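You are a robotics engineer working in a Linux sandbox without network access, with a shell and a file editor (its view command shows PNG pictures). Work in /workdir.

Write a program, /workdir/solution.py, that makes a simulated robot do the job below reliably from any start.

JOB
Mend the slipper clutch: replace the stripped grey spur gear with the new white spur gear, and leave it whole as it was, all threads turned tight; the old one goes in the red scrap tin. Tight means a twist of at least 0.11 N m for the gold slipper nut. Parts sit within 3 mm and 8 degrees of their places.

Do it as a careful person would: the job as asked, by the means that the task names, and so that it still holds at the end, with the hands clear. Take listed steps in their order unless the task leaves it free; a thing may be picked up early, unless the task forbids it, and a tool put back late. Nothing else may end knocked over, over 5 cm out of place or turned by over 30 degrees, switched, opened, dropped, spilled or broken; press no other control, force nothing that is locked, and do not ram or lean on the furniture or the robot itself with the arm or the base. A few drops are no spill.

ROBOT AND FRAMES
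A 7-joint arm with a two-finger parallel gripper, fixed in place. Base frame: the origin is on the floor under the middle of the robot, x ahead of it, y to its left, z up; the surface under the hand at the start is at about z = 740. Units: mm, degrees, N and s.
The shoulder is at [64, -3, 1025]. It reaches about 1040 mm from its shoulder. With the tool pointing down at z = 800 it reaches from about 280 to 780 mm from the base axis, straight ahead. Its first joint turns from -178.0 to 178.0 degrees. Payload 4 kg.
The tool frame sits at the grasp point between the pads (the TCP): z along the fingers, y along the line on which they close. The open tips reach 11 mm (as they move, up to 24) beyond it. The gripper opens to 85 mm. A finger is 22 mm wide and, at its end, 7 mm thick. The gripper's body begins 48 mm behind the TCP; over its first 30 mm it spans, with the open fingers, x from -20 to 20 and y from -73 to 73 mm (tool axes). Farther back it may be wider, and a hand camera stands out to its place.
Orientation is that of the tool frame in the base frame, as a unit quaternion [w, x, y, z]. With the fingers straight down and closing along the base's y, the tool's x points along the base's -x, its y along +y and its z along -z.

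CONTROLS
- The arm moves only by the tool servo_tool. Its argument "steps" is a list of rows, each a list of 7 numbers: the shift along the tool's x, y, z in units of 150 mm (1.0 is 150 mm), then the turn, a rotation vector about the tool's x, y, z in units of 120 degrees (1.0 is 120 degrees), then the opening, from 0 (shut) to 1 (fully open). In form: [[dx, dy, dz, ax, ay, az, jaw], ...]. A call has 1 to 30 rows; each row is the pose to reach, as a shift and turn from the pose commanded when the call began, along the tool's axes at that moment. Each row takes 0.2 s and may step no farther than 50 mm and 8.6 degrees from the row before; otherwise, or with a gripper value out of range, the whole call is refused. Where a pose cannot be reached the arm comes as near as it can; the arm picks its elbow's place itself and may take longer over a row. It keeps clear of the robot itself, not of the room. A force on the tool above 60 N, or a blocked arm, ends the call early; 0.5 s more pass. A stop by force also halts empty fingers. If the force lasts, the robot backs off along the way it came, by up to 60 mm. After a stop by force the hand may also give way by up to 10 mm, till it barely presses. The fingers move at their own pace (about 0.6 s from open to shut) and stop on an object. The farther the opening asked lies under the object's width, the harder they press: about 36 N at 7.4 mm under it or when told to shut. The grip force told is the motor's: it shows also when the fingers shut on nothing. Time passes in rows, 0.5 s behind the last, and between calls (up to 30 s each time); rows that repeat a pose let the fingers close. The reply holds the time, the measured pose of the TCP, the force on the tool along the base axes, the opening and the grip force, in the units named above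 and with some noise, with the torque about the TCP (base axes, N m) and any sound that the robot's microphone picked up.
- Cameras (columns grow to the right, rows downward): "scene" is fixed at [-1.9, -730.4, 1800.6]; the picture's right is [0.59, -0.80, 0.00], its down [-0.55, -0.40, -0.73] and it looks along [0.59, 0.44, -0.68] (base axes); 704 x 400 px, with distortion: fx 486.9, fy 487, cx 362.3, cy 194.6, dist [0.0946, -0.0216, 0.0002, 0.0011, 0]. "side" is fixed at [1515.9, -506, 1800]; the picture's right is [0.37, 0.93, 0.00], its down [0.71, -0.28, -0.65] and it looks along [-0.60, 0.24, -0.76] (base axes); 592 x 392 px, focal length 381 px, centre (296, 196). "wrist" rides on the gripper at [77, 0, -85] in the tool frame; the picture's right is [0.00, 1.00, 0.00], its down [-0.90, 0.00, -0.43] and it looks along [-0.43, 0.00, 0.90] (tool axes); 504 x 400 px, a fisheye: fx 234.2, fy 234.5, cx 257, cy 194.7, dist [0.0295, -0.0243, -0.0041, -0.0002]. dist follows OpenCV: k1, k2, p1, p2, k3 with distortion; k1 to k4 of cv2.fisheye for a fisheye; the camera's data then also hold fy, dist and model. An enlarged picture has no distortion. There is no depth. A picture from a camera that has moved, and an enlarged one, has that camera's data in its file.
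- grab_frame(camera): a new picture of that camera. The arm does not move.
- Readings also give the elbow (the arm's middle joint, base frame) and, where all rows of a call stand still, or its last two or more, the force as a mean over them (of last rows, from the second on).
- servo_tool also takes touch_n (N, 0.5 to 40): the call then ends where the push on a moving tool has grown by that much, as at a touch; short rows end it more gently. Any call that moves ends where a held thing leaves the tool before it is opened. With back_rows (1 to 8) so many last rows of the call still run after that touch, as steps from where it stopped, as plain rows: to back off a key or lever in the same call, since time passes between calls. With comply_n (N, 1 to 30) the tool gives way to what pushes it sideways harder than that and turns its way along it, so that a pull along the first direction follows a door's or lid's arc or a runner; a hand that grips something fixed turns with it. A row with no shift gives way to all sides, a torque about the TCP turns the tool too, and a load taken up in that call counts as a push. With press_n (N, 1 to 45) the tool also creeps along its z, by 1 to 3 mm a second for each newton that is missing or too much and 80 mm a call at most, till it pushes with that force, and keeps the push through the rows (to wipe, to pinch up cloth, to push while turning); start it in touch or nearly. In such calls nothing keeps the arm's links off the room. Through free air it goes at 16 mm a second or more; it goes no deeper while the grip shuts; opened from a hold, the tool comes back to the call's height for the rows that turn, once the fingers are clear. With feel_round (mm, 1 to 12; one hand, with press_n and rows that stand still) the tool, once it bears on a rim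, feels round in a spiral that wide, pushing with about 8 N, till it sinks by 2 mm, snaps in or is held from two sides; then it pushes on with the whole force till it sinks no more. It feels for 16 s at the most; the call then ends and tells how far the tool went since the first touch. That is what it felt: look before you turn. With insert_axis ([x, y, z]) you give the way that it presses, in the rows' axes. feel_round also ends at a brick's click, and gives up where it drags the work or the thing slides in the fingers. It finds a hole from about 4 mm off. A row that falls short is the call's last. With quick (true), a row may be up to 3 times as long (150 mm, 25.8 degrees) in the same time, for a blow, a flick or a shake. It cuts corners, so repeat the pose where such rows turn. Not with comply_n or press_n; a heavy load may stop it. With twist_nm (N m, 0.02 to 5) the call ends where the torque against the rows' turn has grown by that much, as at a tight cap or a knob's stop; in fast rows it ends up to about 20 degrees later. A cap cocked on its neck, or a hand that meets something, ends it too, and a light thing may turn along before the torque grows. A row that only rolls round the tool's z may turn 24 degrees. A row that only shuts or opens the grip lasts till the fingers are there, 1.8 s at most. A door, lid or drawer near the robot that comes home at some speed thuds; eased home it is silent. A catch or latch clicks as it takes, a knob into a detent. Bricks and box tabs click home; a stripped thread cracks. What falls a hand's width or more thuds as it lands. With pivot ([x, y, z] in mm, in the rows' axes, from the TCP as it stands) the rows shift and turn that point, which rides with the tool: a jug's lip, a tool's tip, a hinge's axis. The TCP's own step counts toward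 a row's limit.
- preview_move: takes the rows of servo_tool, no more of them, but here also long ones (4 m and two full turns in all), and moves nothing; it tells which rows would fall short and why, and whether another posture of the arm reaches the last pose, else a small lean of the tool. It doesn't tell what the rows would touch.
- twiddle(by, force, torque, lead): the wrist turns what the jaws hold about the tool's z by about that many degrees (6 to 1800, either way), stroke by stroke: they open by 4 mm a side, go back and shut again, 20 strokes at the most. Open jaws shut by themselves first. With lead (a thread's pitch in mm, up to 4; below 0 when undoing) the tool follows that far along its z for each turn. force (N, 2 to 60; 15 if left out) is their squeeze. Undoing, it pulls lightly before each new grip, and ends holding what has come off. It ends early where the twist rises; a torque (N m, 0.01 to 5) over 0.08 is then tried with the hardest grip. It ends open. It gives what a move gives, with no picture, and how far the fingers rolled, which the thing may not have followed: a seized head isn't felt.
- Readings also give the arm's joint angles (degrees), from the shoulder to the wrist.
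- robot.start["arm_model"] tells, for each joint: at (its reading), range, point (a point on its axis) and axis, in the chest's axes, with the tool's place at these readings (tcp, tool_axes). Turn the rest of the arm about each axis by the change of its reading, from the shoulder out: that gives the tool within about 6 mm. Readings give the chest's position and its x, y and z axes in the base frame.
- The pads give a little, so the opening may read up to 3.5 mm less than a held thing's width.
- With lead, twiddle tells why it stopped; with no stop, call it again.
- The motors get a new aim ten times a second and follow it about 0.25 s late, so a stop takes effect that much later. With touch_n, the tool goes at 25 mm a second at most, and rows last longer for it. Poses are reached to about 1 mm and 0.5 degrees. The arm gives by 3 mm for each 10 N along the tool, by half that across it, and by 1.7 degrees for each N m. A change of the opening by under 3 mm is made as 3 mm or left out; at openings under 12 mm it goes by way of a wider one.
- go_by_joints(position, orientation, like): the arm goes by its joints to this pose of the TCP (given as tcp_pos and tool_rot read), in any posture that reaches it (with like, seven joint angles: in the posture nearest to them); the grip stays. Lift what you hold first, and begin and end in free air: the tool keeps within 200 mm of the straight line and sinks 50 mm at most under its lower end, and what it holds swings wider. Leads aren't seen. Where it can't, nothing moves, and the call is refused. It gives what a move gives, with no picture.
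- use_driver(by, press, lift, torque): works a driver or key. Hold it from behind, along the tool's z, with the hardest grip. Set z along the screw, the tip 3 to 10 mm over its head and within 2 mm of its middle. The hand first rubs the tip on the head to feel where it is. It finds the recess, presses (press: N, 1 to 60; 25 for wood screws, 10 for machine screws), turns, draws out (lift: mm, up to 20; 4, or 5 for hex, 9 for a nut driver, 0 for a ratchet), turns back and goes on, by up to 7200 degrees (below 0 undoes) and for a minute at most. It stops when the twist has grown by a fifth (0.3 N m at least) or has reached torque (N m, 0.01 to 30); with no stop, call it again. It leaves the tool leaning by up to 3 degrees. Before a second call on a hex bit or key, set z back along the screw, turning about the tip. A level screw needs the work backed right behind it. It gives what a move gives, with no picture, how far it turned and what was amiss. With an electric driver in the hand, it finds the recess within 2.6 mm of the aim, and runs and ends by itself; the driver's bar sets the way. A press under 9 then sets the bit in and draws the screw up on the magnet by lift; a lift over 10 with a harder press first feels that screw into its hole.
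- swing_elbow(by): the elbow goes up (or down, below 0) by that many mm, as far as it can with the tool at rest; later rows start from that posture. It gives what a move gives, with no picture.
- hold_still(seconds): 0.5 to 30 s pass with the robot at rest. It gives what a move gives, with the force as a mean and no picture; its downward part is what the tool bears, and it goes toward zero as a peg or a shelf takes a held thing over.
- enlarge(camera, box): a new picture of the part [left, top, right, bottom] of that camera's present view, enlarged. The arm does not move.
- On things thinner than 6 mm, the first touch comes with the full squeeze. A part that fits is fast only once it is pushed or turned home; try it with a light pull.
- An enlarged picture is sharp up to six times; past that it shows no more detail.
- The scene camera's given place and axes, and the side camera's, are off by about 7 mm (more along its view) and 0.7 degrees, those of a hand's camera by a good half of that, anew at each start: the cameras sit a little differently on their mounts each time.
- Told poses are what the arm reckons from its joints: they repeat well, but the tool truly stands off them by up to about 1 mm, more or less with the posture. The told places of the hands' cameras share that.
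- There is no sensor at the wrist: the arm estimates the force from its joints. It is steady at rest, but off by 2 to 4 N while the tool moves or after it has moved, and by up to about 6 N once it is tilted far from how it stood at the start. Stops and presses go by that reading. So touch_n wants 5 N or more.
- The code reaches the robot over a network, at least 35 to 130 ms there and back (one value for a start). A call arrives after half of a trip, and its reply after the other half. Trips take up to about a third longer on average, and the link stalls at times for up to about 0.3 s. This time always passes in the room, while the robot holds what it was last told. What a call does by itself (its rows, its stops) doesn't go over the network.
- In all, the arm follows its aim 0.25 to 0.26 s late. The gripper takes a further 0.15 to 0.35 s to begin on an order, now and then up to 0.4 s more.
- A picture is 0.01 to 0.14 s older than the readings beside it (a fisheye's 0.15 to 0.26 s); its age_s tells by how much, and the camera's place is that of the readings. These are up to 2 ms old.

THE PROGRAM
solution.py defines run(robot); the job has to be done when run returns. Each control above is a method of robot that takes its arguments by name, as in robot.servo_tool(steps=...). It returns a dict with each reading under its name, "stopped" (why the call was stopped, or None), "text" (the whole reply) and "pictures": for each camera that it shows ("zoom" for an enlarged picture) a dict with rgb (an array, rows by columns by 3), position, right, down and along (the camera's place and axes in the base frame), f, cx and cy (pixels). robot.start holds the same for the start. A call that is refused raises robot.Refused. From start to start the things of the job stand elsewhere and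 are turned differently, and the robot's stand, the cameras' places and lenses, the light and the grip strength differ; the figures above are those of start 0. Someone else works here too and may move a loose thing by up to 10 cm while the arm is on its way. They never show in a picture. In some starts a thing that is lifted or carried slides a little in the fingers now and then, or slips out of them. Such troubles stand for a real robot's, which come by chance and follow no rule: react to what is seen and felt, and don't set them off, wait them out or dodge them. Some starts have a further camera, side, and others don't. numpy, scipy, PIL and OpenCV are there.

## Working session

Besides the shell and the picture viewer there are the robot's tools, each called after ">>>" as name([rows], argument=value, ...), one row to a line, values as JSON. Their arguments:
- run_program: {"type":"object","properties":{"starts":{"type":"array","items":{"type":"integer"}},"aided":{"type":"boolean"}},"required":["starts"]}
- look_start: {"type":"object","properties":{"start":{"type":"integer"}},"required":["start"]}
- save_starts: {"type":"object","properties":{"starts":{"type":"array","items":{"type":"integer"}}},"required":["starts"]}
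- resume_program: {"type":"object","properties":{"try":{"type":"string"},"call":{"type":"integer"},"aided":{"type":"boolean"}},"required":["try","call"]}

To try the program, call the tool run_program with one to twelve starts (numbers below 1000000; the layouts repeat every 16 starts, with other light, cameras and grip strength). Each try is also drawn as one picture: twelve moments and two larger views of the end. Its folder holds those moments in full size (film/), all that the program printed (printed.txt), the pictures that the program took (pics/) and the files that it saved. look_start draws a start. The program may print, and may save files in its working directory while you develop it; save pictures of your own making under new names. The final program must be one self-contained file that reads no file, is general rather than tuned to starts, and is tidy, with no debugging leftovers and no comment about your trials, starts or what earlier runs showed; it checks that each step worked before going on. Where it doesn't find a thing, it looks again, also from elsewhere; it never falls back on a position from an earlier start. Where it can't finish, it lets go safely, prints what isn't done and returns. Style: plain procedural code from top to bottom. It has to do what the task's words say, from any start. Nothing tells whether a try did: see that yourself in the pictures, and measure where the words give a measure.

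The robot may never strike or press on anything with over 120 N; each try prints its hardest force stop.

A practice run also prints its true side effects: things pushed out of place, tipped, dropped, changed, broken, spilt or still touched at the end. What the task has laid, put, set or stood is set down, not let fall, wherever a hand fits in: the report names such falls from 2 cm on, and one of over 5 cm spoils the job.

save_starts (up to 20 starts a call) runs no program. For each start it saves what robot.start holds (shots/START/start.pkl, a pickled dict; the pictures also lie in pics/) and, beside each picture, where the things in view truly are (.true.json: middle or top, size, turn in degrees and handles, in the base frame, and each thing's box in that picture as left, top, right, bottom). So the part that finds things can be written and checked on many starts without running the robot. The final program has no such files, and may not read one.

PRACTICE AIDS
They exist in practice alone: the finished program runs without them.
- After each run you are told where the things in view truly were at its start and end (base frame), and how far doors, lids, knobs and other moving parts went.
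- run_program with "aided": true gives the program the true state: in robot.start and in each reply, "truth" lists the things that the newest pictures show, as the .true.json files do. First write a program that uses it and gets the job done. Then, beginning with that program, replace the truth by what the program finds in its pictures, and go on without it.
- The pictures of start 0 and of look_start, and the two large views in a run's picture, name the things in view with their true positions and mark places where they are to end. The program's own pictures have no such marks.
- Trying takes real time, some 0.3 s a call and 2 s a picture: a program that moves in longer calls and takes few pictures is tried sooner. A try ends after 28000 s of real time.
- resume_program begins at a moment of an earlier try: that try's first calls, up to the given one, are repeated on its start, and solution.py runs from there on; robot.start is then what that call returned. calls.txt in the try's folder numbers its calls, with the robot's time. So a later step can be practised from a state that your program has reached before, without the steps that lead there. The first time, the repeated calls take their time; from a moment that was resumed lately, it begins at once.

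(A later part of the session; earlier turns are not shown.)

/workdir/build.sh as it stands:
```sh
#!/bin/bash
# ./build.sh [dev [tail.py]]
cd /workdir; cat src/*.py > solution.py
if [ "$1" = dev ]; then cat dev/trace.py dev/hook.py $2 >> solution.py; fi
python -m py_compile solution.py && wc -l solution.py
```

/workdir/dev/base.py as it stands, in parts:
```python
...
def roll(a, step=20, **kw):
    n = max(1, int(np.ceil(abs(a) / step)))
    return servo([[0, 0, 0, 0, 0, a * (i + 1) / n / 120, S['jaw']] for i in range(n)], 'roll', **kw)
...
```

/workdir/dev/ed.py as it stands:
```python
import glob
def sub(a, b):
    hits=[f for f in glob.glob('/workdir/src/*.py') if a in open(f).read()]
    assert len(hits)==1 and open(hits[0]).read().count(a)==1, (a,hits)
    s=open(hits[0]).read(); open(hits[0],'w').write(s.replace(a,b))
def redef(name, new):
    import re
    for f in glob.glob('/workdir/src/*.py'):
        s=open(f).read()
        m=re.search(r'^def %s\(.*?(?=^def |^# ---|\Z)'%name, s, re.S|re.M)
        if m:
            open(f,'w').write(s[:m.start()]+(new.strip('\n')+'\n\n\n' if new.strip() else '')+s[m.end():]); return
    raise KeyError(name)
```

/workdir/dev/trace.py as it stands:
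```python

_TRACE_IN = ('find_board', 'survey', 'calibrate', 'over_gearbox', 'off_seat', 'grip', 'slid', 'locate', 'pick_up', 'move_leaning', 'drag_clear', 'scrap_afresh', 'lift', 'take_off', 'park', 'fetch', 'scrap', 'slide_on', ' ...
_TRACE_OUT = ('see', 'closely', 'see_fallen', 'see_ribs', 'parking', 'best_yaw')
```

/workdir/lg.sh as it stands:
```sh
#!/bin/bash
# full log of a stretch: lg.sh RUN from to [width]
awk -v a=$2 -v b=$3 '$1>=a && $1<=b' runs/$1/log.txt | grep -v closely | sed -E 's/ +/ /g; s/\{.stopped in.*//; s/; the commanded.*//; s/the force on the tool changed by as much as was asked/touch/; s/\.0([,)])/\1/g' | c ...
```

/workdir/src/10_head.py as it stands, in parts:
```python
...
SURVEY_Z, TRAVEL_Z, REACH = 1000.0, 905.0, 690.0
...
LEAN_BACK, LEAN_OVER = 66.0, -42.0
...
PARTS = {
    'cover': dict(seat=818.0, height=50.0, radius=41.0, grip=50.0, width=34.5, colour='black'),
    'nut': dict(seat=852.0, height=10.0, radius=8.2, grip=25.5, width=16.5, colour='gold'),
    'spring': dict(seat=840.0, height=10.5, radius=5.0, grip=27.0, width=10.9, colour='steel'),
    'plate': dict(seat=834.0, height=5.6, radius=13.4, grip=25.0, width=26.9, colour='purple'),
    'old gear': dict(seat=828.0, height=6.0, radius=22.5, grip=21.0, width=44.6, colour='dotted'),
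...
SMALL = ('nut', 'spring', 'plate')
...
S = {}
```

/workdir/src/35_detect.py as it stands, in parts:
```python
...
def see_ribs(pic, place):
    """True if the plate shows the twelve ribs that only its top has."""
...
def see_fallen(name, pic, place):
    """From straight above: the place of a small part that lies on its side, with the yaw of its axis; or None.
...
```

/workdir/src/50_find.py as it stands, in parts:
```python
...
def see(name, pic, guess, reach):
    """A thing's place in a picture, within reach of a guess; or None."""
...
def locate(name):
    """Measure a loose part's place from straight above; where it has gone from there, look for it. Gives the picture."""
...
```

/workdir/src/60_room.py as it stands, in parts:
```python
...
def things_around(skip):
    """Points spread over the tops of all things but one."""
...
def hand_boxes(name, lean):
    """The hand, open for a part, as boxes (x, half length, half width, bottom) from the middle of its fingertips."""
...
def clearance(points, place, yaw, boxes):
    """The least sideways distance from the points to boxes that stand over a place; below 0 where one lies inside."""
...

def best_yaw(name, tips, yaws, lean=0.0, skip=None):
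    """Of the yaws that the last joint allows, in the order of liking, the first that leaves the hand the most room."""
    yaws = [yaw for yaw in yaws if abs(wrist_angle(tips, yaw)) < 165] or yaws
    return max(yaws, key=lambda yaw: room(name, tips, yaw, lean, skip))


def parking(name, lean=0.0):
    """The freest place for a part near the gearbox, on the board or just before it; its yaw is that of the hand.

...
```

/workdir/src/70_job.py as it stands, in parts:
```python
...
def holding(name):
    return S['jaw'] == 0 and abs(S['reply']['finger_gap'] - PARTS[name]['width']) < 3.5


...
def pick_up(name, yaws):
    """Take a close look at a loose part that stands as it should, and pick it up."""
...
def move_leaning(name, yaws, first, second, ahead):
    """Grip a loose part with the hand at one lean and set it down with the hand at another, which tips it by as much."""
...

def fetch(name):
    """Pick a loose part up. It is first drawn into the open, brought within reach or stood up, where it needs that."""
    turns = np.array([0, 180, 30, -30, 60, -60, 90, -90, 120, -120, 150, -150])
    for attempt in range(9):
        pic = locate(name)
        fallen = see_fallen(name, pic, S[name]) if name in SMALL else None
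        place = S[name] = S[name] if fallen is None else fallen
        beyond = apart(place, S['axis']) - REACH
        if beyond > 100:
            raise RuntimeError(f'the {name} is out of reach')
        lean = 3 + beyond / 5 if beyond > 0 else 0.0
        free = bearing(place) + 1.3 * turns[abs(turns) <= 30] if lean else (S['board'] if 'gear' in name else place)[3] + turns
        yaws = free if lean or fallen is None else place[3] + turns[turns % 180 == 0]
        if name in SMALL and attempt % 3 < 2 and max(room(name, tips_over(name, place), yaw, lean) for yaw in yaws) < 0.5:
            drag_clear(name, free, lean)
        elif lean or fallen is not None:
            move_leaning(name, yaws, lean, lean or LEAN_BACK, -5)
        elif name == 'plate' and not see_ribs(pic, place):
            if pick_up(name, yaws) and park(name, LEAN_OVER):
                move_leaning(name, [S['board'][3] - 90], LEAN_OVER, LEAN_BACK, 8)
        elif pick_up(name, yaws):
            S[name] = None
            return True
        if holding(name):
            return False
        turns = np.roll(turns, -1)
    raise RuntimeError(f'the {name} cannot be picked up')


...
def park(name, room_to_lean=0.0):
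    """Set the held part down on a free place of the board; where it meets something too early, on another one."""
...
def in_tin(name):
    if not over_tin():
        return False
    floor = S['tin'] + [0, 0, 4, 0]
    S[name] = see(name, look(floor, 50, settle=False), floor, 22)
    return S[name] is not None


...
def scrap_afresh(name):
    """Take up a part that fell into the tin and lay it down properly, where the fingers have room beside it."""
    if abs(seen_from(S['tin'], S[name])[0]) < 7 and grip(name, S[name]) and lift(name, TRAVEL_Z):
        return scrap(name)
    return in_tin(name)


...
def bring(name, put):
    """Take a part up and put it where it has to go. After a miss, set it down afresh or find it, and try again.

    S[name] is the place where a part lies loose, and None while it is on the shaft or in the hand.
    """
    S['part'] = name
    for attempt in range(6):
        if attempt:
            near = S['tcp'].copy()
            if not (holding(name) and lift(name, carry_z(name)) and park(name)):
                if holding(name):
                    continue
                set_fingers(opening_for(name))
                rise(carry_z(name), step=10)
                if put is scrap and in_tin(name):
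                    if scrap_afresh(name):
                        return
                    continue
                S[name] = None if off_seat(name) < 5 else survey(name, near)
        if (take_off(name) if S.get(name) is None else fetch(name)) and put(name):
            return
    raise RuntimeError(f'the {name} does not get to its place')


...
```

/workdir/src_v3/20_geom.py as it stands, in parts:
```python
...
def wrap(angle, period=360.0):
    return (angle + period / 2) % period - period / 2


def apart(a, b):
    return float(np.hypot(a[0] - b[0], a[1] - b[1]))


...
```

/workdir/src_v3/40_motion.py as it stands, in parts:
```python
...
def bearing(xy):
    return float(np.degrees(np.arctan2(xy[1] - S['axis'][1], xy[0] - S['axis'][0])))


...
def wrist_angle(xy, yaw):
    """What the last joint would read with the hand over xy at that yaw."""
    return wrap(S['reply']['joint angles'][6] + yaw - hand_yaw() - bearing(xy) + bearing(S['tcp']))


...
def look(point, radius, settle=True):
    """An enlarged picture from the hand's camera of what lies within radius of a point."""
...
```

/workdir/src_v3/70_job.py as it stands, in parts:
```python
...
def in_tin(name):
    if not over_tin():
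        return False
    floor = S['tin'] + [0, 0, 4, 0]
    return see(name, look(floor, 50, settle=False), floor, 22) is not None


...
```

```bash
cd /workdir && python - <<'E'
import sys; sys.path.insert(0,'/workdir/dev')
from ed import *
redef('drag_clear',''); redef('scrap_afresh',''); redef('room','')
redef('best_yaw', '''
def best_yaw(name, tips, yaws, lean=0.0, skip=None):
    """Of the yaws, in the order of liking, the first that leaves the hand good room around a part, or else the roomiest."""
    points = things_around(skip or name)
    points = points[np.linalg.norm(points[:, :2] - tips[:2], axis=1) > PARTS[name]['radius']]
    yaws = [yaw for yaw in yaws if abs(wrist_angle(tips, yaw)) < 165] or yaws
    return max(yaws, key=lambda yaw: min(clearance(points, tips, yaw, hand_boxes(name, lean)), 8))
''')
redef('fetch', '''
def fetch(name):
    """Pick a loose part up. One that lies on its side or face is stood up first, and one that is far off brought near."""
    turns = np.array([0, 180, 25, -25, 155, -155, 45, -45, 135, -135, 65, -65, 115, -115, 90, -90])
    for _ in range(8):
        pic = locate(name)
        fallen = see_fallen(name, pic, S[name]) if name in SMALL else None
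        place = S[name] = S[name] if fallen is None else fallen
        beyond = apart(place, S['axis']) - REACH
        if beyond > 100:
            raise RuntimeError(f'the {name} is out of reach')
        if beyond > 0:
            move_leaning(name, bearing(place) + turns[abs(turns) <= 45], 3 + beyond / 5, 3 + beyond / 5, -5)
        elif fallen is not None:
            move_leaning(name, place[3] + turns[abs(wrap(turns, 180)) <= 25], 0, LEAN_BACK, -5)
        elif name == 'plate' and not see_ribs(pic, place):
            if pick_up(name, place[3] + turns) and park(name, LEAN_OVER):
                move_leaning(name, [S['board'][3] - 90], LEAN_OVER, LEAN_BACK, 8)
        elif pick_up(name, (S['board'] if 'gear' in name else place)[3] + turns):
            S[name] = None
            return True
        if holding(name):
            return False
        turns = np.roll(turns, -1)
    raise RuntimeError(f'the {name} cannot be picked up')
''')
sub("""    S[name] = see(name, look(floor, 50, settle=False), floor, 22)
    return S[name] is not None
""","""    return see(name, look(floor, 50, settle=False), floor, 22) is not None
""")
sub("""                    if scrap_afresh(name):
                        return
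                    continue
""","""                    return
""")
E
sed -i "s/'drag_clear', 'scrap_afresh', //" dev/trace.py; grep -n "new gear" runs/025_start146/log.txt | grep best_yaw; ./lg.sh 025_start146 395 440 150 | head -60
```

```text
304: 410.8     best_yaw new gear [554.96  60.52 754.5 ] <arr> -> -15.00  
 396.7 . [648.3 85.6 776.1] yaw 41.5 F [-1.2, 0.1, 0.0] gap 44.5 q7 5.3 stopped in row 24: touch
 398.0 . [648.4 85.7 776. ] yaw 41.3 F [-1.3, 0.1, 0.2] gap 44.5 q7 5.3 stopped in row 4: touch
 399.4 . [648.4 85.7 776. ] yaw 41.5 F [-0.6, -0.5, -0.2] gap 44.5 q7 5.4 stopped in row 4: touch
 399.4 <- feel_down 9.50 
 400.6 . [648.5 85.7 776. ] yaw 41.3 F [-0.6, -0.5, -0.1] gap 49.6 q7 5.4 
 402.2 . [648.4 85.7 806. ] yaw 41.3 F [-1.4, -1.1, -2.6] gap 49.6 q7 6.5 
 402.2 in_tin old gear
 402.2 best_yaw old gear [647.99 85.66 752. -48.53] [41.47 221.47 21.47 241.47 61.47 201.47 6.47 256.47 76.47 186.47] skip=tin -> 41.47 
 403.7 . [647.8 86.3 905.7] yaw 41.3 F [1, -0.8, -1.3] gap 49.6 q7 9.9 
 404.7 . [614.4 56. 905.4] yaw 41.3 F [0, 0.8, -1.1] gap 49.6 q7 9.7 
 405.8 . [614.7 56.2 904.9] yaw 41.3 F [-0.2, 0.7, -1.0] gap 49.6 q7 9.7 
 405.8 PIC 29 tcp [614.7 56.2 904.9] yaw 41.3 {'old': (649, 85, 757, 41, 0)}
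 405.8 see tin <pic 29> [647.99 85.66 750. -48.53] 40 -> [647.84 85.67 750. -48.58] 
 405.8 PIC 30 tcp [614.7 56.2 904.9] yaw 41.3 {}
 405.8 see old gear <pic 30> [647.84 85.67 754. -48.58] 22 -> [648.75 85.53 754. -78.58] 
 405.8 <- in_tin True 
 405.8 <- scrap True 
 405.8 fetch new gear
 405.8 locate new gear
 408.3 . [614.7 56. 905.2] yaw -44.9 F [0, 0.7, -0.9] gap 49.2 q7 -40.3 
 409.7 . [499.8 114.5 905. ] yaw -44.7 F [0.8, 0.9, -1.5] gap 49.6 q7 -48.8 
 410.8 . [500.4 114.2 904.9] yaw -44.7 F [0.7, 0, -1.5] gap 49.6 q7 -48.6 
 410.8 PIC 31 tcp [500.4 114.2 904.9] yaw -44.7 {}
 410.8 see new gear <pic 31> [554.94 60.56 758. -45.09] 15 -> [554.96 60.52 758. -45.07] 
 410.8 <- locate <pic 31> 
 410.8 pick_up new gear <arr>
 410.8 best_yaw new gear [554.96 60.52 754.5 ] <arr> -> -15.00 
 412.5 . [500.4 114.6 904.6] yaw -15.1 F [-0.2, -1, -0.7] gap 58.3 q7 -31.6 
 413.5 . [555.4 60.9 904.1] yaw -15.1 F [-0.7, -0.2, -1.2] gap 58.3 q7 -23.4 
 414.6 . [554.8 60.3 823.5] yaw -15.1 F [0.5, -0.8, -1.1] gap 58.3 q7 -23.4 
 415.7 . [554.5 60.4 823.8] yaw -15.1 F [-1.3, -0.8, -1.6] gap 58.3 q7 -23.4 
 415.7 PIC 32 tcp [554.5 60.4 823.8] yaw -15.1 {}
 415.7 see new gear <pic 32> [554.96 60.52 758. -45.07] 15 -> [555.21 60.56 758. -45.12] 
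 415.7 grip new gear [555.21 60.56 758. -45.12]
 416.7 . [555.7 60.5 807.2] yaw -15.1 F [-1.3, 1, -0.2] gap 58.3 q7 -23.5 
 418.5 . [555. 60.5 778.4] yaw -15.1 F [-0.3, -0.4, 0.7] gap 58.3 q7 -23.5 
 420.2 . [555. 60.6 778.6] yaw -15.1 F [-0.3, -0.3, 0.7] gap 44.1 q7 -23.5 
 420.2 <- grip True held [ 0.21 0. -20.6 -30.06] 
 420.2 lift new gear 794.60
 421.6 . [555.4 60. 787.2] yaw -15.1 F [-0.2, 1.3, -1.2] gap 44.1 q7 -23.4 
 422.6 . [555.5 60.1 794.7] yaw -15.1 F [0.5, 0.8, -0.4] gap 44.1 q7 -23.3 
 422.6 <- lift True 
 422.6 <- pick_up True 
 422.6 <- fetch True 
 422.6 slide_on new gear
 422.6 over_gearbox 905.00
 423.9 . [555.1 60.6 904.6] yaw -15.1 F [1.3, -0.6, -1.6] gap 44.1 q7 -23.0 
 424.9 . [555.4 61. 904.7] yaw -44.9 F [-0.8, 0.5, -1.3] gap 44.1 q7 -40.4 
 427.5 . [738.8 -54.8 905.4] yaw -44.7 F [-1, -0.1, 0.5] gap 44.1 q7 -34.6 
 428.6 . [739.7 -54. 905.3] yaw -44.7 F [-1.4, 0.4, -0.9] gap 44.1 q7 -34.7 
 428.6 PIC 33 tcp [739.7 -54. 905.3] yaw -44.7 {'new': (739, -55, 888, -75, 1)}
 428.6 see gearbox <pic 33> [738.68 -55.37 818. -45.08] 25 -> [738.89 -55.44 818. -45.14] 
 428.6 <- over_gearbox True 
 428.6 slid new gear
 428.6 PIC 34 tcp [739.7 -54. 905.3] yaw -44.7 {}
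 428.6 see new gear <pic 34> [739.85 -54.15 884.7 -74.72] 10 -> [739.22 -53.89 884.7 -75.11] 
 428.6 <- slid 0.79 held [ 0.21 0. -19.81 -30.45] 
 430.6 . [739.1 -54.4 889.3] yaw -74.5 F [-0.7, -0.2, -0.7] gap 44.1 q7 -62.8 
 430.6 feel_down [738.83 -55.23 847.81] 8 step=2
 435.6 . [738.9 -55. 848.5] yaw -74.7 F [-3.8, -1.4, 5.4] gap 44.1 q7 -62.1 
```

```bash
cd /workdir && ./lg.sh 025_start148 530 800 420 | grep -v "see \|PIC\|over_gearbox" | head -60; grep -n twiddle runs/025_start148/calls.txt | cut -c1-200
```

```text
 536.2 . [703.3 -20.7 880.9] yaw -45.0 F [-1, -1.4, 0.8] gap 16.3 q7 -46.5 stopped in row 2: it sank and bears again, or is held from two sides
 536.2 <- feel_round True 
 536.2 twiddle by=1080 lead=0.80 force=30 torque=0.16
 598.1 . [702.9 -20.4 880. ] yaw -175.6 F [-0.1, 0.3, 1.0] gap 25.5 q7 -160.9 {'fingers rolled': 850, 'strokes': 6}
 598.1 <- twiddle 
 598.1 twiddle by=1080 lead=0.80 force=30 torque=0.16
 669.7 . [703. -20.5 878.4] yaw -176.2 F [-0.2, 0, -0.3] gap 25.5 q7 -160.4 {'fingers rolled': 900, 'strokes': 6}
 669.7 <- twiddle 
 669.7 twiddle by=1080 lead=0.80 force=30 torque=0.16
 721.1 . [703.6 -20.7 877.9] yaw -8.4 F [-0.2, 0.1, -0.2] gap 25.5 q7 -6.7 the twist at the wrist rose to the torque asked for {'fingers rolled': 399, 'strokes': 5}
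 721.1 <- twiddle the twist at the wrist rose to the torque asked for 
 721.1 twiddle by=1080 lead=0.80 force=30 torque=0.16
 732.6 . [703.6 -20.9 878. ] yaw -13.1 F [-0.7, 0.1, 0.0] gap 25.5 q7 -10.7 the twist at the wrist rose to the torque asked for {'fingers rolled': 2, 'strokes': 2}
 732.6 <- twiddle the twist at the wrist rose to the torque asked for 
 733.4 . [703.6 -20.9 878. ] yaw -13.1 F [-0.6, 0, 0.0] gap 25.5 q7 -10.7 
 735.0 . [703.7 -21. 908. ] yaw -13.0 F [0, 0.3, -0.1] gap 25.5 q7 -10.4 
 735.0 off_seat nut
 735.8 . [703.3 -21.1 915.1] yaw -13.0 F [-0.3, 0, -0.1] gap 25.5 q7 -10.4 
 736.8 . [703.7 -20.9 915.3] yaw -45.0 F [-0.7, 0.4, -0.2] gap 25.5 q7 -33.5 
 737.5 . [703.6 -20.9 915. ] yaw -44.7 F [-1.2, 0.6, -0.2] gap 25.5 q7 -33.4 
 738.6 . [703.7 -20.9 915.1] yaw -44.7 F [-1, 0.6, -0.4] gap 25.5 q7 -33.4 
 738.6 <- off_seat 0.12 
 738.6 <- screw_on True 
 738.6 fetch cover
 738.6 locate cover
 741.7 . [523.3 77.3 916.2] yaw -44.7 F [-1, 0.1, -0.1] gap 25.5 q7 -41.0 
 742.5 . [522.2 76.7 905. ] yaw -44.8 F [-0.1, -0.3, 0.3] gap 25.5 q7 -40.6 
 743.6 . [522.2 76.8 905.5] yaw -44.7 F [-0.3, -0.1, 0.4] gap 25.5 q7 -40.6 
 743.6 <- locate <pic 54> 
 743.6 pick_up cover <arr>
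 743.6 best_yaw cover [576.87 22.69 775.5 ] <arr> -> -44.42 
 745.4 . [577.3 22.3 904.9] yaw -44.7 F [-0.8, 0.6, 0.4] gap 48.3 q7 -34.0 
 747.1 . [576.5 23.1 845.4] yaw -44.7 F [-1.4, 1.1, 0.6] gap 48.3 q7 -32.4 
 748.2 . [576.5 23. 845.5] yaw -44.7 F [-1.5, 1.1, 0.8] gap 48.3 q7 -32.3 
 748.2 grip cover [576.52 22.17 750. -45. ]
 749.3 . [575.9 22.3 828.1] yaw -44.5 F [-0.8, 0.4, 1.0] gap 48.3 q7 -31.6 
 751.1 . [576.4 22.6 800. ] yaw -44.2 F [0, -0.3, 0.9] gap 48.3 q7 -30.6 
 752.9 . [576.2 22.1 800.9] yaw -44.3 F [-0.7, -0.4, 1.0] gap 32.3 q7 -30.7 
 752.9 <- grip True held [ 0.18 0. -50.9 -0.69] 
 752.9 lift cover 816.90
 755.1 . [575.9 22.3 807.5] yaw -44.3 F [-0.2, -0.6, -0.1] gap 32.3 q7 -30.9 
 756.2 . [576.4 22.1 816.9] yaw -44.3 F [-0.6, 0.2, -0.3] gap 32.3 q7 -31.2 
 756.2 <- lift True 
 756.2 <- pick_up True 
 756.2 <- fetch True 
 756.2 snap_on cover
 757.6 . [576.1 22.4 927.4] yaw -44.2 F [-0.4, -0.5, 0.4] gap 32.3 q7 -34.0 
 759.2 . [703. -21.7 927. ] yaw -45.2 F [-0.3, 0.5, 0.2] gap 32.3 q7 -34.3 
 760.2 . [702.9 -21.6 926.8] yaw -45.2 F [-0.2, 0.2, 0.3] gap 32.3 q7 -34.2 
 760.2 slid cover
 760.2 <- slid 0.28 held [ 0.18 0. -51.18 -0.57] 
 761.6 . [703. -20.8 917.7] yaw -44.7 F [-0.3, -0.3, 1.2] gap 32.3 q7 -33.6 
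 764.3 . [703.3 -21.4 878.7] yaw -44.7 F [-1.4, -0.2, 0.3] gap 35.3 q7 -32.9 
 764.3 feel_down [703.52 -21.06 869.18] 6
 767.5 . [703.5 -20.6 869.8] yaw -44.7 F [-1.6, 0, 5.2] gap 35.3 q7 -32.8 
 767.5 <- feel_down 0.62 
 769.0 . [703.4 -20.6 869.7] yaw -44.7 F [-0.4, -0.2, 0.6] gap 48.6 q7 -32.8 
 770.8 . [703.8 -21.1 899.9] yaw -44.7 F [-0.3, 0.6, -0.1] gap 48.6 q7 -33.5 
 770.8 off_seat cover
 771.6 . [703.2 -21.2 915. ] yaw -45.2 F [-0.3, -0.3, 0.1] gap 48.6 q7 -34.3 
71:71 157.4 s twiddle
72:72 227.2 s twiddle
73:73 279.0 s twiddle
263:263 598.1 s twiddle
264:264 669.7 s twiddle
265:265 721.1 s twiddle
266:266 732.6 s twiddle
```

```bash
cd /workdir && ./build.sh && wc -l solution.py && cat src/10_head.py src/20_geom.py src/30_vision.py
```

```text
1128 solution.py
1128 solution.py
"""Mend the slipper clutch: the stripped spur gear goes in the scrap tin, the new one on the shaft.

Lengths are in mm and angles in degrees, in the robot's base frame. A place is [x, y, z, yaw]: the middle of a
thing's foot and its turn about the vertical. The hand's yaw is the direction in which its camera stands out, and
its lean is how far it tilts back from that side.
"""
import cv2
import numpy as np
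from scipy.optimize import least_squares
from scipy.spatial.transform import Rotation

TABLE_Z, BOARD_Z, BASE_Z, BOSS_Z, MOUNT_Z, SHAFT_TOP = 740.0, 750.0, 756.0, 758.0, 818.0, 859.0
SURVEY_Z, TRAVEL_Z, REACH = 1000.0, 905.0, 690.0
FINGER_LENGTH, CAMERA_OFFSET, PAD_CIRCLE = 24.5, 77.0, 10.0
LEAN_BACK, LEAN_OVER = 66.0, -42.0
PITCH, TWIST = 0.8, 0.16

# seat: height of the foot on the gearbox; grip: height of the TCP over the foot; width: as the fingers read it.
PARTS = {
    'cover': dict(seat=818.0, height=50.0, radius=41.0, grip=50.0, width=34.5, colour='black'),
    'nut': dict(seat=852.0, height=10.0, radius=8.2, grip=25.5, width=16.5, colour='gold'),
    'spring': dict(seat=840.0, height=10.5, radius=5.0, grip=27.0, width=10.9, colour='steel'),
    'plate': dict(seat=834.0, height=5.6, radius=13.4, grip=25.0, width=26.9, colour='purple'),
    'old gear': dict(seat=828.0, height=6.0, radius=22.5, grip=21.0, width=44.6, colour='dotted'),
    'new gear': dict(seat=828.0, height=6.0, radius=22.5, grip=21.0, width=44.6, colour='dotted'),
}
SMALL = ('nut', 'spring', 'plate')

# Boxes as (x, y, half length, half width, top). In the blue board's axes: its long edges, its two bosses and its pin,
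# the grey board beside it and the leaflet that leans away behind it. In the gearbox's axes: base, mount, gears and shaft.
BOSS = (-212, -48)
FIXTURES = ((0, -110, 240, 0, 747), (0, 110, 240, 0, 747), (*BOSS, 11, 11, 752), (212, -48, 14, 14, 760), (111, 15, 8, 8, 785),
            (-320, 0, 50, 110, 770), (0, 130, 330, 0, 775), (0, 150, 330, 0, 830), (0, 175, 330, 0, 900))
GEARBOX = ((0, 0, 65, 45, 762), (7, 0, 45, 33, 822), (6, 0, 28, 22, 836), (0, 0, 8, 8, 862))

S = {}


# ---------------------------------------------------------------- shapes

def spin(points, yaw):
    c, s = np.cos(np.radians(yaw)), np.sin(np.radians(yaw))
    return np.asarray(points, float) @ np.array([[c, s], [-s, c]])


def wrap(angle, period=360.0):
    return (angle + period / 2) % period - period / 2


def apart(a, b):
    return float(np.hypot(a[0] - b[0], a[1] - b[1]))


def beside(place, x, y):
    """The point at x, y in a place's own axes."""
    return np.asarray(place[:2]) + spin([x, y], place[3])


def seen_from(place, xy):
    """A point in a place's own axes."""
    return spin(np.asarray(xy[:2]) - place[:2], -place[3])


def grid(place, x, y, half_length, half_width, z):
    """Points about 7 mm apart on a level oblong that is given in a place's own axes."""
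    xs, ys = np.meshgrid(*(middle + np.linspace(-half, half, int(half / 3.5) + 2) for middle, half in ((x, half_length), (y, half_width))))
    return np.c_[spin(np.c_[xs.ravel(), ys.ravel()], place[3]) + place[:2], np.full(xs.size, z)]


def circle(radius, x=0.0, y=0.0, corners=48):
    a = np.arange(corners) * 2 * np.pi / corners
    return np.c_[x + radius * np.cos(a), y + radius * np.sin(a)]


def oblong(x0, x1, half_width, rounding=0.0):
    return np.vstack([circle(rounding, x, y * (half_width - rounding))
                      for x in (x0 + rounding, x1 - rounding) for y in (-1, 1)])


def body(name):
    """A thing's shape as convex prisms: (outline, bottom, top) over its foot."""
    if name == 'board':
        return [(oblong(-235, 235, 105), 0, 0)]
    if name == 'mount':
        return [(oblong(-35.2, 50.0, 30.5, 15), 0, 0)]
    if name == 'tin':
        return [(oblong(-45, 45, 40, 8), 14, 18)]
    if name == 'lettering':
        return [(oblong(-9.6, 9.6, 1.7), 0, 0)]
    if name == 'pads':
        return [(circle(2.6, x, y), 0, 0) for x, y in circle(PAD_CIRCLE, corners=6)]
    if name == 'cover':
        return [(np.vstack([circle(26.5), circle(11, 30)]), 0, 23), (circle(17), 23, 50)]
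    return [(circle(PARTS[name]['radius']), 0, PARTS[name]['height'])]


# ---------------------------------------------------------------- pictures

def camera_axes(pic):
    return np.array([pic['right'], pic['down'], pic['along']], float).T


def project(pic, points):
    c = (np.asarray(points, float) - pic['position']) @ camera_axes(pic)
    flat = c[..., :2] / np.maximum(c[..., 2:], 1e-3)
    r = np.linalg.norm(flat, axis=-1, keepdims=True) + 1e-9
    k = pic.get('dist')
    if pic.get('model') == 'fisheye':
        t = np.arctan(r)
        flat = flat * t * np.polyval([*k[::-1], 1], t * t) / r
    elif k is not None:
        flat = flat * np.polyval([k[4], k[1], k[0], 1], np.minimum(r, 1.2) ** 2)
    return flat * [pic['f'], pic.get('fy') or pic['f']] + [pic['cx'], pic['cy']]


def corrected(pic, mount):
    """The hand camera's picture with the measured shift and turn of its mount."""
    turn = Rotation.from_rotvec(pic['tool'] @ mount[3:], degrees=True).as_matrix()
    right, down, along = (turn @ camera_axes(pic)).T
    return dict(pic, position=pic['position'] + pic['tool'] @ mount[:3], right=right, down=down, along=along)


def ramp(value, low, high):
    return np.clip((value - low) / (high - low), 0, 1)


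def disc(pic, width, distance):
    """A round kernel as wide as a thing of that width looks from that distance."""
    size = max(5, int(width * pic['f'] / distance) | 1)
    return cv2.getStructuringElement(cv2.MORPH_ELLIPSE, (size, size))


def pattern(pic, width):
    """How strong the stripes or dots are that lie within that width of each other."""
    kernel, shade = disc(pic, width, pic['position'][2] - BOARD_Z), tone(pic, 'light')
    swing = cv2.morphologyEx(shade, cv2.MORPH_CLOSE, kernel) - cv2.morphologyEx(shade, cv2.MORPH_OPEN, kernel)
    return cv2.morphologyEx(swing, cv2.MORPH_CLOSE, kernel)


def tone(pic, colour):
    """How much each pixel is of a colour, from 0 to 1."""
    rgb = cv2.GaussianBlur(np.asarray(pic['rgb'], np.float32), (0, 0), 0.8)
    light = rgb.sum(2)
    r, g, b = np.moveaxis(rgb / (light[..., None] + 15), 2, 0)
    blue = ramp(b - r, 0.04, 0.14) * ramp(g - r, -0.02, 0.03)
    if colour == 'board':
        pale = ramp(abs(b - r), 0.1, 0.06) * ramp(light, 200, 350)
        return 0.5 + 0.5 * blue * ramp(light, 80, 150) * ramp(b - g, 0.27, 0.21) - 0.5 * pale
    if colour == 'steel':
        return ramp(b - r, 0.17, 0.07) * ramp(np.maximum(r - b, np.minimum(r, b) - g), 0.1, 0.05) * ramp(pattern(pic, 4), 0.035, 0.1)
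    if colour == 'dotted':
        return ramp(np.maximum(abs(b - r), abs(g - r)), 0.14, 0.07) * ramp(light, 100, 200) * ramp(pattern(pic, 12), 0.015, 0.05)
    if colour == 'black':
        return (1 - blue) * ramp(light, 260, 150)
    if colour == 'red':
        return ramp(r - np.maximum(g, b), 0.05, 0.3)
    if colour == 'gold':
        return ramp(np.minimum(r, g) - b, 0.05, 0.22)
    if colour == 'purple':
        return ramp(np.minimum(r, b) - g, 0.0, 0.1)
    if colour == 'cork':
        return ramp(r - b, -0.05, 0.3)
    return np.log1p(light / 30) / 2


def top_view(pic, image, middle, z, half, res, unseen=0.5):
    """An image of that picture's pixels laid out on the level z: 2 half + 1 cells each way, res mm apart."""
    steps = np.arange(-half, half + 1) * res
    x, y = np.meshgrid(middle[0] + steps, middle[1] + steps)
    uv = np.clip(project(pic, np.dstack([x, y, np.full_like(x, z)])), -9, 9999).astype(np.float32)
    return cv2.remap(image.astype(np.float32), uv[..., 0], uv[..., 1], cv2.INTER_LINEAR, borderValue=unseen)


def shadows(pic, name, place, z):
    """The outlines that a thing at a place shows to the camera, on the level z and from the place's middle."""
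    eye = np.asarray(pic['position'])
    return [np.vstack([eye[:2] + (spin(outline, place[3]) + place[:2] - eye[:2]) * (eye[2] - z) / (eye[2] - place[2] - h)
                       for h in (bottom, top)]) - place[:2] for outline, bottom, top in body(name)]


def paint(outlines, half, res):
    mask = np.zeros((2 * half + 1, 2 * half + 1), np.uint8)
    for outline in outlines:
        cv2.fillConvexPoly(mask, cv2.convexHull(np.round((outline / res + half) * 16).astype(np.int32)), 1, shift=4)
    return mask


def summit(values, i):
    """The offset of the true peak from the highest sample."""
    if not 0 < i < len(values) - 1:
        return 0.0
    a, b, c = values[i - 1:i + 2]
    return float((c - a) / (2 * (2 * b - a - c) + 1e-12))


def match(pic, image, name, guess, reach, res, inner, outer, turns=(0,)):
    """The place near a guess where a band inside the thing's outline stands out most from a band around it.

    Gives the place and that contrast.
    """
    guess = np.asarray(guess, float)
    z = guess[2] + max(top for _, _, top in body(name)) / 2
    outlines = [shadows(pic, name, guess + [0, 0, 0, turn], z) for turn in turns]
    half = int((max(abs(o).max() for each in outlines for o in each) + outer) / res) + 2
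    span = int(reach / res) + 1
    view = top_view(pic, image, guess, z, half + span, res)
    found = []
    for each in outlines:
        mask = paint(each, half, res)
        inside = mask * (cv2.distanceTransform(mask, cv2.DIST_L2, 5) <= inner / res)
        around = (1 - mask) * (cv2.distanceTransform(1 - mask, cv2.DIST_L2, 5) <= outer / res)
        score = cv2.matchTemplate(view, (inside / inside.sum() - around / around.sum()).astype(np.float32), cv2.TM_CCORR)
        row, col = np.unravel_index(score.argmax(), score.shape)
        found.append((score[row, col], col + summit(score[row], col), row + summit(score[:, col], row)))
    scores = [f[0] for f in found]
    best = int(np.argmax(scores))
    turn = turns[best] + (summit(scores, best) * (turns[1] - turns[0]) if len(turns) > 1 else 0)
    return guess + [(found[best][1] - span) * res, (found[best][2] - span) * res, 0, turn], float(scores[best])
```

```bash
cd /workdir && cat src/35_detect.py src/40_motion.py
```

```text
def closely(pic, colour, name, guess, reach, inner, outer, turns=(0,), res=0.2):
    """A rough match within reach of the guess, then a fine one on the edge. Gives the place and the rough contrast."""
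    image = tone(pic, colour)
    place, contrast = match(pic, image, name, guess, reach, max(0.4, reach / 100), inner, outer, turns)
    fine_turns = (0,) if len(turns) == 1 else np.arange(-3, 3.1) * (turns[1] - turns[0]) / 4
    return match(pic, image, name, place, 2 + reach / 50, res, min(inner, 7 * res), min(outer, 7 * res), fine_turns)[0], contrast


def patch_moments(pic, image, middle, z, radius):
    """The middle and the long axis of what stands out on a small round patch."""
    res = 0.1
    half = int(radius / res)
    view = top_view(pic, image, middle, z, half, res)
    inside = paint([circle(radius)], half, res) > 0
    low, high = np.percentile(view[inside], [8, 95])
    m = cv2.moments((ramp(view, 0.7 * low + 0.3 * high, 0.3 * low + 0.7 * high + 1e-6) * inside).astype(np.float32))
    weight = m['m00'] + 1e-9
    return (np.asarray(middle[:2]) + (np.array([m['m10'], m['m01']]) / weight - half) * res,
            np.degrees(np.arctan2(2 * m['mu11'], m['mu20'] - m['mu02'])) / 2)


def sample(pic, image, points):
    uv = project(pic, points).astype(np.float32)[None]
    return cv2.remap(cv2.blur(image.astype(np.float32), (5, 5)), uv[..., 0], uv[..., 1], cv2.INTER_LINEAR)[0]


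def see_pads(name, pic, guess, reach):
    """A gear's place and the middles of its six cork pads, or None. Only the new gear is lighter than its pads."""
    image = tone(pic, 'cork')
    top = np.asarray(guess, float) + [0, 0, PARTS[name]['height'], 0]
    place, _ = match(pic, image, 'pads', top, reach, 0.3, 3, 1.6, np.arange(-30, 30, 5))
    ring = np.array([[*beside(place, x, y), top[2]] for x, y in circle(PAD_CIRCLE, corners=12)])
    cork, green = sample(pic, image, ring), sample(pic, pic['rgb'][..., 1], ring)
    white = np.median(green[::2]) < 0.92 * np.median(green[1::2])
    if np.sort(cork[::2] - np.maximum(cork[1::2], np.roll(cork[1::2], 1)))[2] < 0.22 or white != (name == 'new gear'):
        return None
    pads = np.array([[*patch_moments(pic, image, pad, top[2], 4.2)[0], top[2]] for pad in ring[::2]])
    return np.array([place[0], place[1], guess[2], place[3]]), pads


def see_lettering(pic, guess, reach):
    """The cover's place from the white word on its top, or None."""
    top = np.asarray(guess, float) + [0, 0, PARTS['cover']['height'], 0]
    strokes = cv2.morphologyEx(tone(pic, 'light'), cv2.MORPH_TOPHAT, disc(pic, 4.5, np.linalg.norm(top[:3] - pic['position'])))
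    place, contrast = match(pic, ramp(strokes, 0.1, 0.3), 'lettering', top, reach, 0.3, 2, 3, np.arange(-24, 25, 4))
    if contrast < 0.4:
        return None
    half, res = 260, 0.05
    view = top_view(pic, strokes, place, top[2], half, res) * paint([spin(oblong(-11.5, 11.5, 3), place[3])], half, res)
    rows, columns = np.nonzero(view > view.max() / 2)
    middle, sides, turn = cv2.minAreaRect(((np.c_[columns, rows] - half) * res).astype(np.float32))
    if abs(max(sides) - 19.5) > 2 or min(sides) > 4.8:
        return None
    return np.array([*(place[:2] + middle), guess[2], place[3] + wrap(turn - place[3], 90)])


def see_board(pic, guess):
    """The board's place from the two long edges of its blue top and the end that has the new gear, or None."""
    half = 380
    blue = (top_view(pic, tone(pic, 'board'), guess, BOARD_Z, half, 1.0) > 0.75).astype(np.uint8)
    _, patches = cv2.connectedComponents(cv2.morphologyEx(blue, cv2.MORPH_OPEN, np.ones((7, 7))))
    shares = np.bincount(patches[paint([spin(body('board')[0][0], guess[3])], half, 1.0) > 0], minlength=2)[1:]
    if shares.max() < 10000:
        return None
    points = np.argwhere(patches == 1 + shares.argmax())[:, ::-1] - half + guess[:2]
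    yaw = guess[3] + wrap(cv2.minAreaRect(points.astype(np.float32))[2] - guess[3], 90)
    x, y = spin(points, -yaw).T
    if abs(np.ptp(y) - 210) > 16:
        return None
    return np.r_[spin([x.min() + 235, (y.min() + y.max()) / 2], yaw), BOARD_Z, yaw]


def slopes(name, pic, place):
    """A small part's top from straight above, as complex numbers: the slope of the brightness, and where each cell lies."""
    half, res = 120, 0.1
    view = top_view(pic, tone(pic, 'light'), place, place[2] + PARTS[name]['height'], half, res)
    dy, dx = np.gradient(cv2.GaussianBlur(view, (0, 0), 1.5))
    steps = np.arange(-half, half + 1) * res
    return dx + 1j * dy, steps + 1j * steps[:, None]


def see_ribs(pic, place):
    """True if the plate shows the twelve ribs that only its top has."""
    slope, at = slopes('plate', pic, place)
    ring = (abs(at) > 7.5) & (abs(at) < 11.5)
    way = at[ring] / abs(at[ring])
    edges = abs((slope[ring] / way).imag)
    return abs(np.sum(edges * way ** 12)) > 0.12 * edges.sum()


def see_fallen(name, pic, place):
    """From straight above: the place of a small part that lies on its side, with the yaw of its axis; or None.

    On its side the spring shows its coils as stripes, and the nut and the plate are narrower one way.
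    """
    if name == 'spring':
        slope, at = slopes(name, pic, place)
        grain = slope[abs(at) < 4.3] ** 2
        return np.r_[place[:3], np.degrees(np.angle(grain.sum())) / 2] if abs(grain.sum()) > 0.3 * abs(grain).sum() else None
    radius, res = PARTS[name]['radius'], 0.2
    half = int((radius + 6) / res)
    view = top_view(pic, tone(pic, PARTS[name]['colour']), place, place[2] + radius, half, res, 0)
    _, patches = cv2.connectedComponents(cv2.morphologyEx((view > 0.7).astype(np.uint8), cv2.MORPH_CLOSE, np.ones((7, 7))))
    largest = 1 + np.bincount(patches.ravel(), minlength=2)[1:].argmax()
    middle, sides, turn = cv2.minAreaRect(((np.argwhere(patches == largest)[:, ::-1] - half) * res).astype(np.float32))
    if min(sides) >= 0.78 * max(sides):
        return None
    return np.array([*(place[:2] + middle), place[2], turn + (90 if sides[1] < sides[0] else 0)])


# ---------------------------------------------------------------- the arm

def pointing_down(yaw, lean=0.0):
    return Rotation.from_euler('ZY', [yaw, -lean], degrees=True).as_matrix() @ np.diag([1.0, -1.0, -1.0])


def hand_yaw():
    return float(np.degrees(np.arctan2(S['tool'][1, 0], S['tool'][0, 0])))


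def bearing(xy):
    return float(np.degrees(np.arctan2(xy[1] - S['axis'][1], xy[0] - S['axis'][0])))


def within_reach(xy, limit):
    offset = np.asarray(xy[:2]) - S['axis']
    return S['axis'] + offset * min(1.0, limit / np.linalg.norm(offset))


def note(reply, adopt=True):
    """Keep a reply's readings; adopt: the pose that the arm aims at is now the one that it has."""
    w, x, y, z = reply['tool_rot']
    S.update(reply=reply, tcp=np.array(reply['tcp_pos'], float), tool=Rotation.from_quat([x, y, z, w]).as_matrix())
    S['heard'] += str(reply.get('heard') or '')
    if adopt:
        S.update(aim=S['tcp'].copy(), aim_tool=S['tool'].copy(), landings=1)
    return reply


def fell_short(reply):
    return any(key.startswith('out of reach') for key in reply)


def servo(rows, **options):
    """Run rows of shift (mm) and turn (degrees), and keep track of the pose that the arm aims at.

    Each move lands a little off its aim, so the aim is reckoned from the rows and only averaged with the readings.
    """
    steps = [[*(np.asarray(row[:3]) / 150).tolist(), *(np.asarray(row[3:]) / 120).tolist(), S['jaw'] / 85] for row in rows]
    reply = S['robot'].servo_tool(steps=steps, **options)
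    adopt = bool(reply['stopped']) or fell_short(reply) or 'press_n' in options
    note(reply, adopt)
    if not adopt:
        S['aim'] = S['aim'] + S['aim_tool'] @ rows[-1][:3]
        S['aim_tool'] = S['aim_tool'] @ Rotation.from_rotvec(rows[-1][3:], degrees=True).as_matrix()
        if np.linalg.norm(reply['wrist_force']) < 5 and np.linalg.norm(rows[-1][:3]) > 1.5 and 'touch_n' not in options:
            S['landings'] = min(S['landings'] + 1, 6) if np.linalg.norm(S['tcp'] - S['aim']) < 3 else 1
            S['aim'] += (S['tcp'] - S['aim']) / S['landings']
            off = Rotation.from_matrix(S['aim_tool'].T @ S['tool']).as_rotvec()
            S['aim_tool'] = S['aim_tool'] @ Rotation.from_rotvec(off / S['landings']).as_matrix()
    return reply


def move(point, step=40.0, **options):
    """Go straight to a point and to the yaw and lean that are set, step mm a row. True if nothing stopped the arm."""
    tool = pointing_down(S['yaw'], S['lean'])
    while True:
        shift = S['aim_tool'].T @ (np.asarray(point, float) - S['aim'])
        turn = Rotation.from_matrix(S['aim_tool'].T @ tool).as_rotvec(degrees=True)
        count = max(1, int(np.ceil(max(np.linalg.norm(shift) / step, np.linalg.norm(turn) / 8))))
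        reply = servo([np.r_[shift, turn] * (i + 1) / count for i in range(min(count, 30))], **options)
        if reply['stopped'] or count <= 30 or fell_short(reply):
            return not reply['stopped']


def rise(z, **options):
    return S['aim'][2] > z - 2 or move([*S['aim'][:2], z], **options)


def feel_down(point, force, step=1.0):
    """Feel down to just past a point, and again after an early touch. Gives how far over the point the hand stays."""
    stalls = 0
    while S['tcp'][2] > point[2] + 1 and stalls < 2:
        last = S['tcp'][2]
        move(np.asarray(point) - [0, 0, 2.5], step=step, touch_n=force)
        stalls = stalls + 1 if S['tcp'][2] > last - 1 else 0
    return S['tcp'][2] - point[2]


def feel_round():
    """Let the held part feel for the shaft. True once the shaft is in its hole."""
    return 'two sides' in (servo([np.zeros(6)] * 2, press_n=8, feel_round=5)['stopped'] or '')


def wrist_angle(xy, yaw):
    """What the last joint would read with the hand over xy at that yaw."""
    return wrap(S['reply']['joint angles'][6] + yaw - hand_yaw() - bearing(xy) + bearing(S['tcp']))


def straighten():
    """Bring a leaning hand upright, where it can be so."""
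    if S['lean']:
        S['lean'] = 0.0
        move([*within_reach(S['aim'], REACH - 30), S['aim'][2]])


def travel(xy, yaw, z=TRAVEL_Z, lean=0.0):
    """Go up, turn the hand the way that its last joint allows, and go over xy at the height z."""
    if lean or S['lean'] or apart(S['aim'], xy) > 20 or abs(wrap(yaw - hand_yaw())) > 10:
        if not rise(z, step=30):
            return False
        if S['tcp'][2] < min(z, TRAVEL_Z) - 12:
            raise RuntimeError('the hand does not come up')
    straighten()
    roll = S['reply']['joint angles'][6] - wrist_angle(xy, yaw) - wrap(bearing(xy) - bearing(S['tcp']))
    S['yaw'] = yaw
    count = int(np.ceil(abs(roll) / 20))
    if count > 1 and servo([[0, 0, 0, 0, 0, roll * (i + 1) / count] for i in range(count)])['stopped']:
        return False
    S['lean'] = lean
    if apart(S['aim'], xy) > 20 and S['aim'][2] > z + 2:
        if not move([*xy[:2], min(S['aim'][2], max(z, TRAVEL_Z + 25))]):
            return False
    return move([*xy[:2], z])


def set_fingers(opening):
    S['jaw'] = float(opening)
    return servo([np.zeros(6)])['finger_gap']


def twiddle(**options):
    reply = note(S['robot'].twiddle(**options))
    S['yaw'] = hand_yaw()
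    S['jaw'] = 0.0 if reply['gripper_force'] > 3 else min(85.0, reply['finger_gap'])
    return reply['stopped'] or ''


def look(point, radius, settle=True):
    """An enlarged picture from the hand's camera of what lies within radius of a point."""
    if settle:
        note(S['robot'].hold_still(seconds=0.5), adopt=False)
    lens = S['lens']
    carry = S['tool'] @ lens['tool'].T
    lens = corrected(dict(lens, position=S['tcp'] + carry @ (lens['position'] - lens['tcp']), tool=S['tool'],
                          **{key: carry @ lens[key] for key in ('right', 'down', 'along')}), S['mount'])
    rows, columns = lens['rgb'].shape[:2]
    half = int(np.clip(lens['f'] * np.arctan(radius / np.linalg.norm(point[:3] - lens['position'])), 42, 150))
    u, v = np.clip(project(lens, point[:3]), half, [columns - half, rows - half]).astype(int).tolist()
    reply = S['robot'].enlarge(camera='wrist', box=[u - half, v - half, u + half, v + half])
    return corrected(dict(reply['pictures']['zoom'], tool=S['tool']), S['mount'])


def wide_look():
    note(S['robot'].hold_still(seconds=0.5), adopt=False)
    reply = S['robot'].grab_frame(camera='wrist')
    return corrected(dict(reply['pictures']['wrist'], tool=S['tool']), S['mount'])
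```

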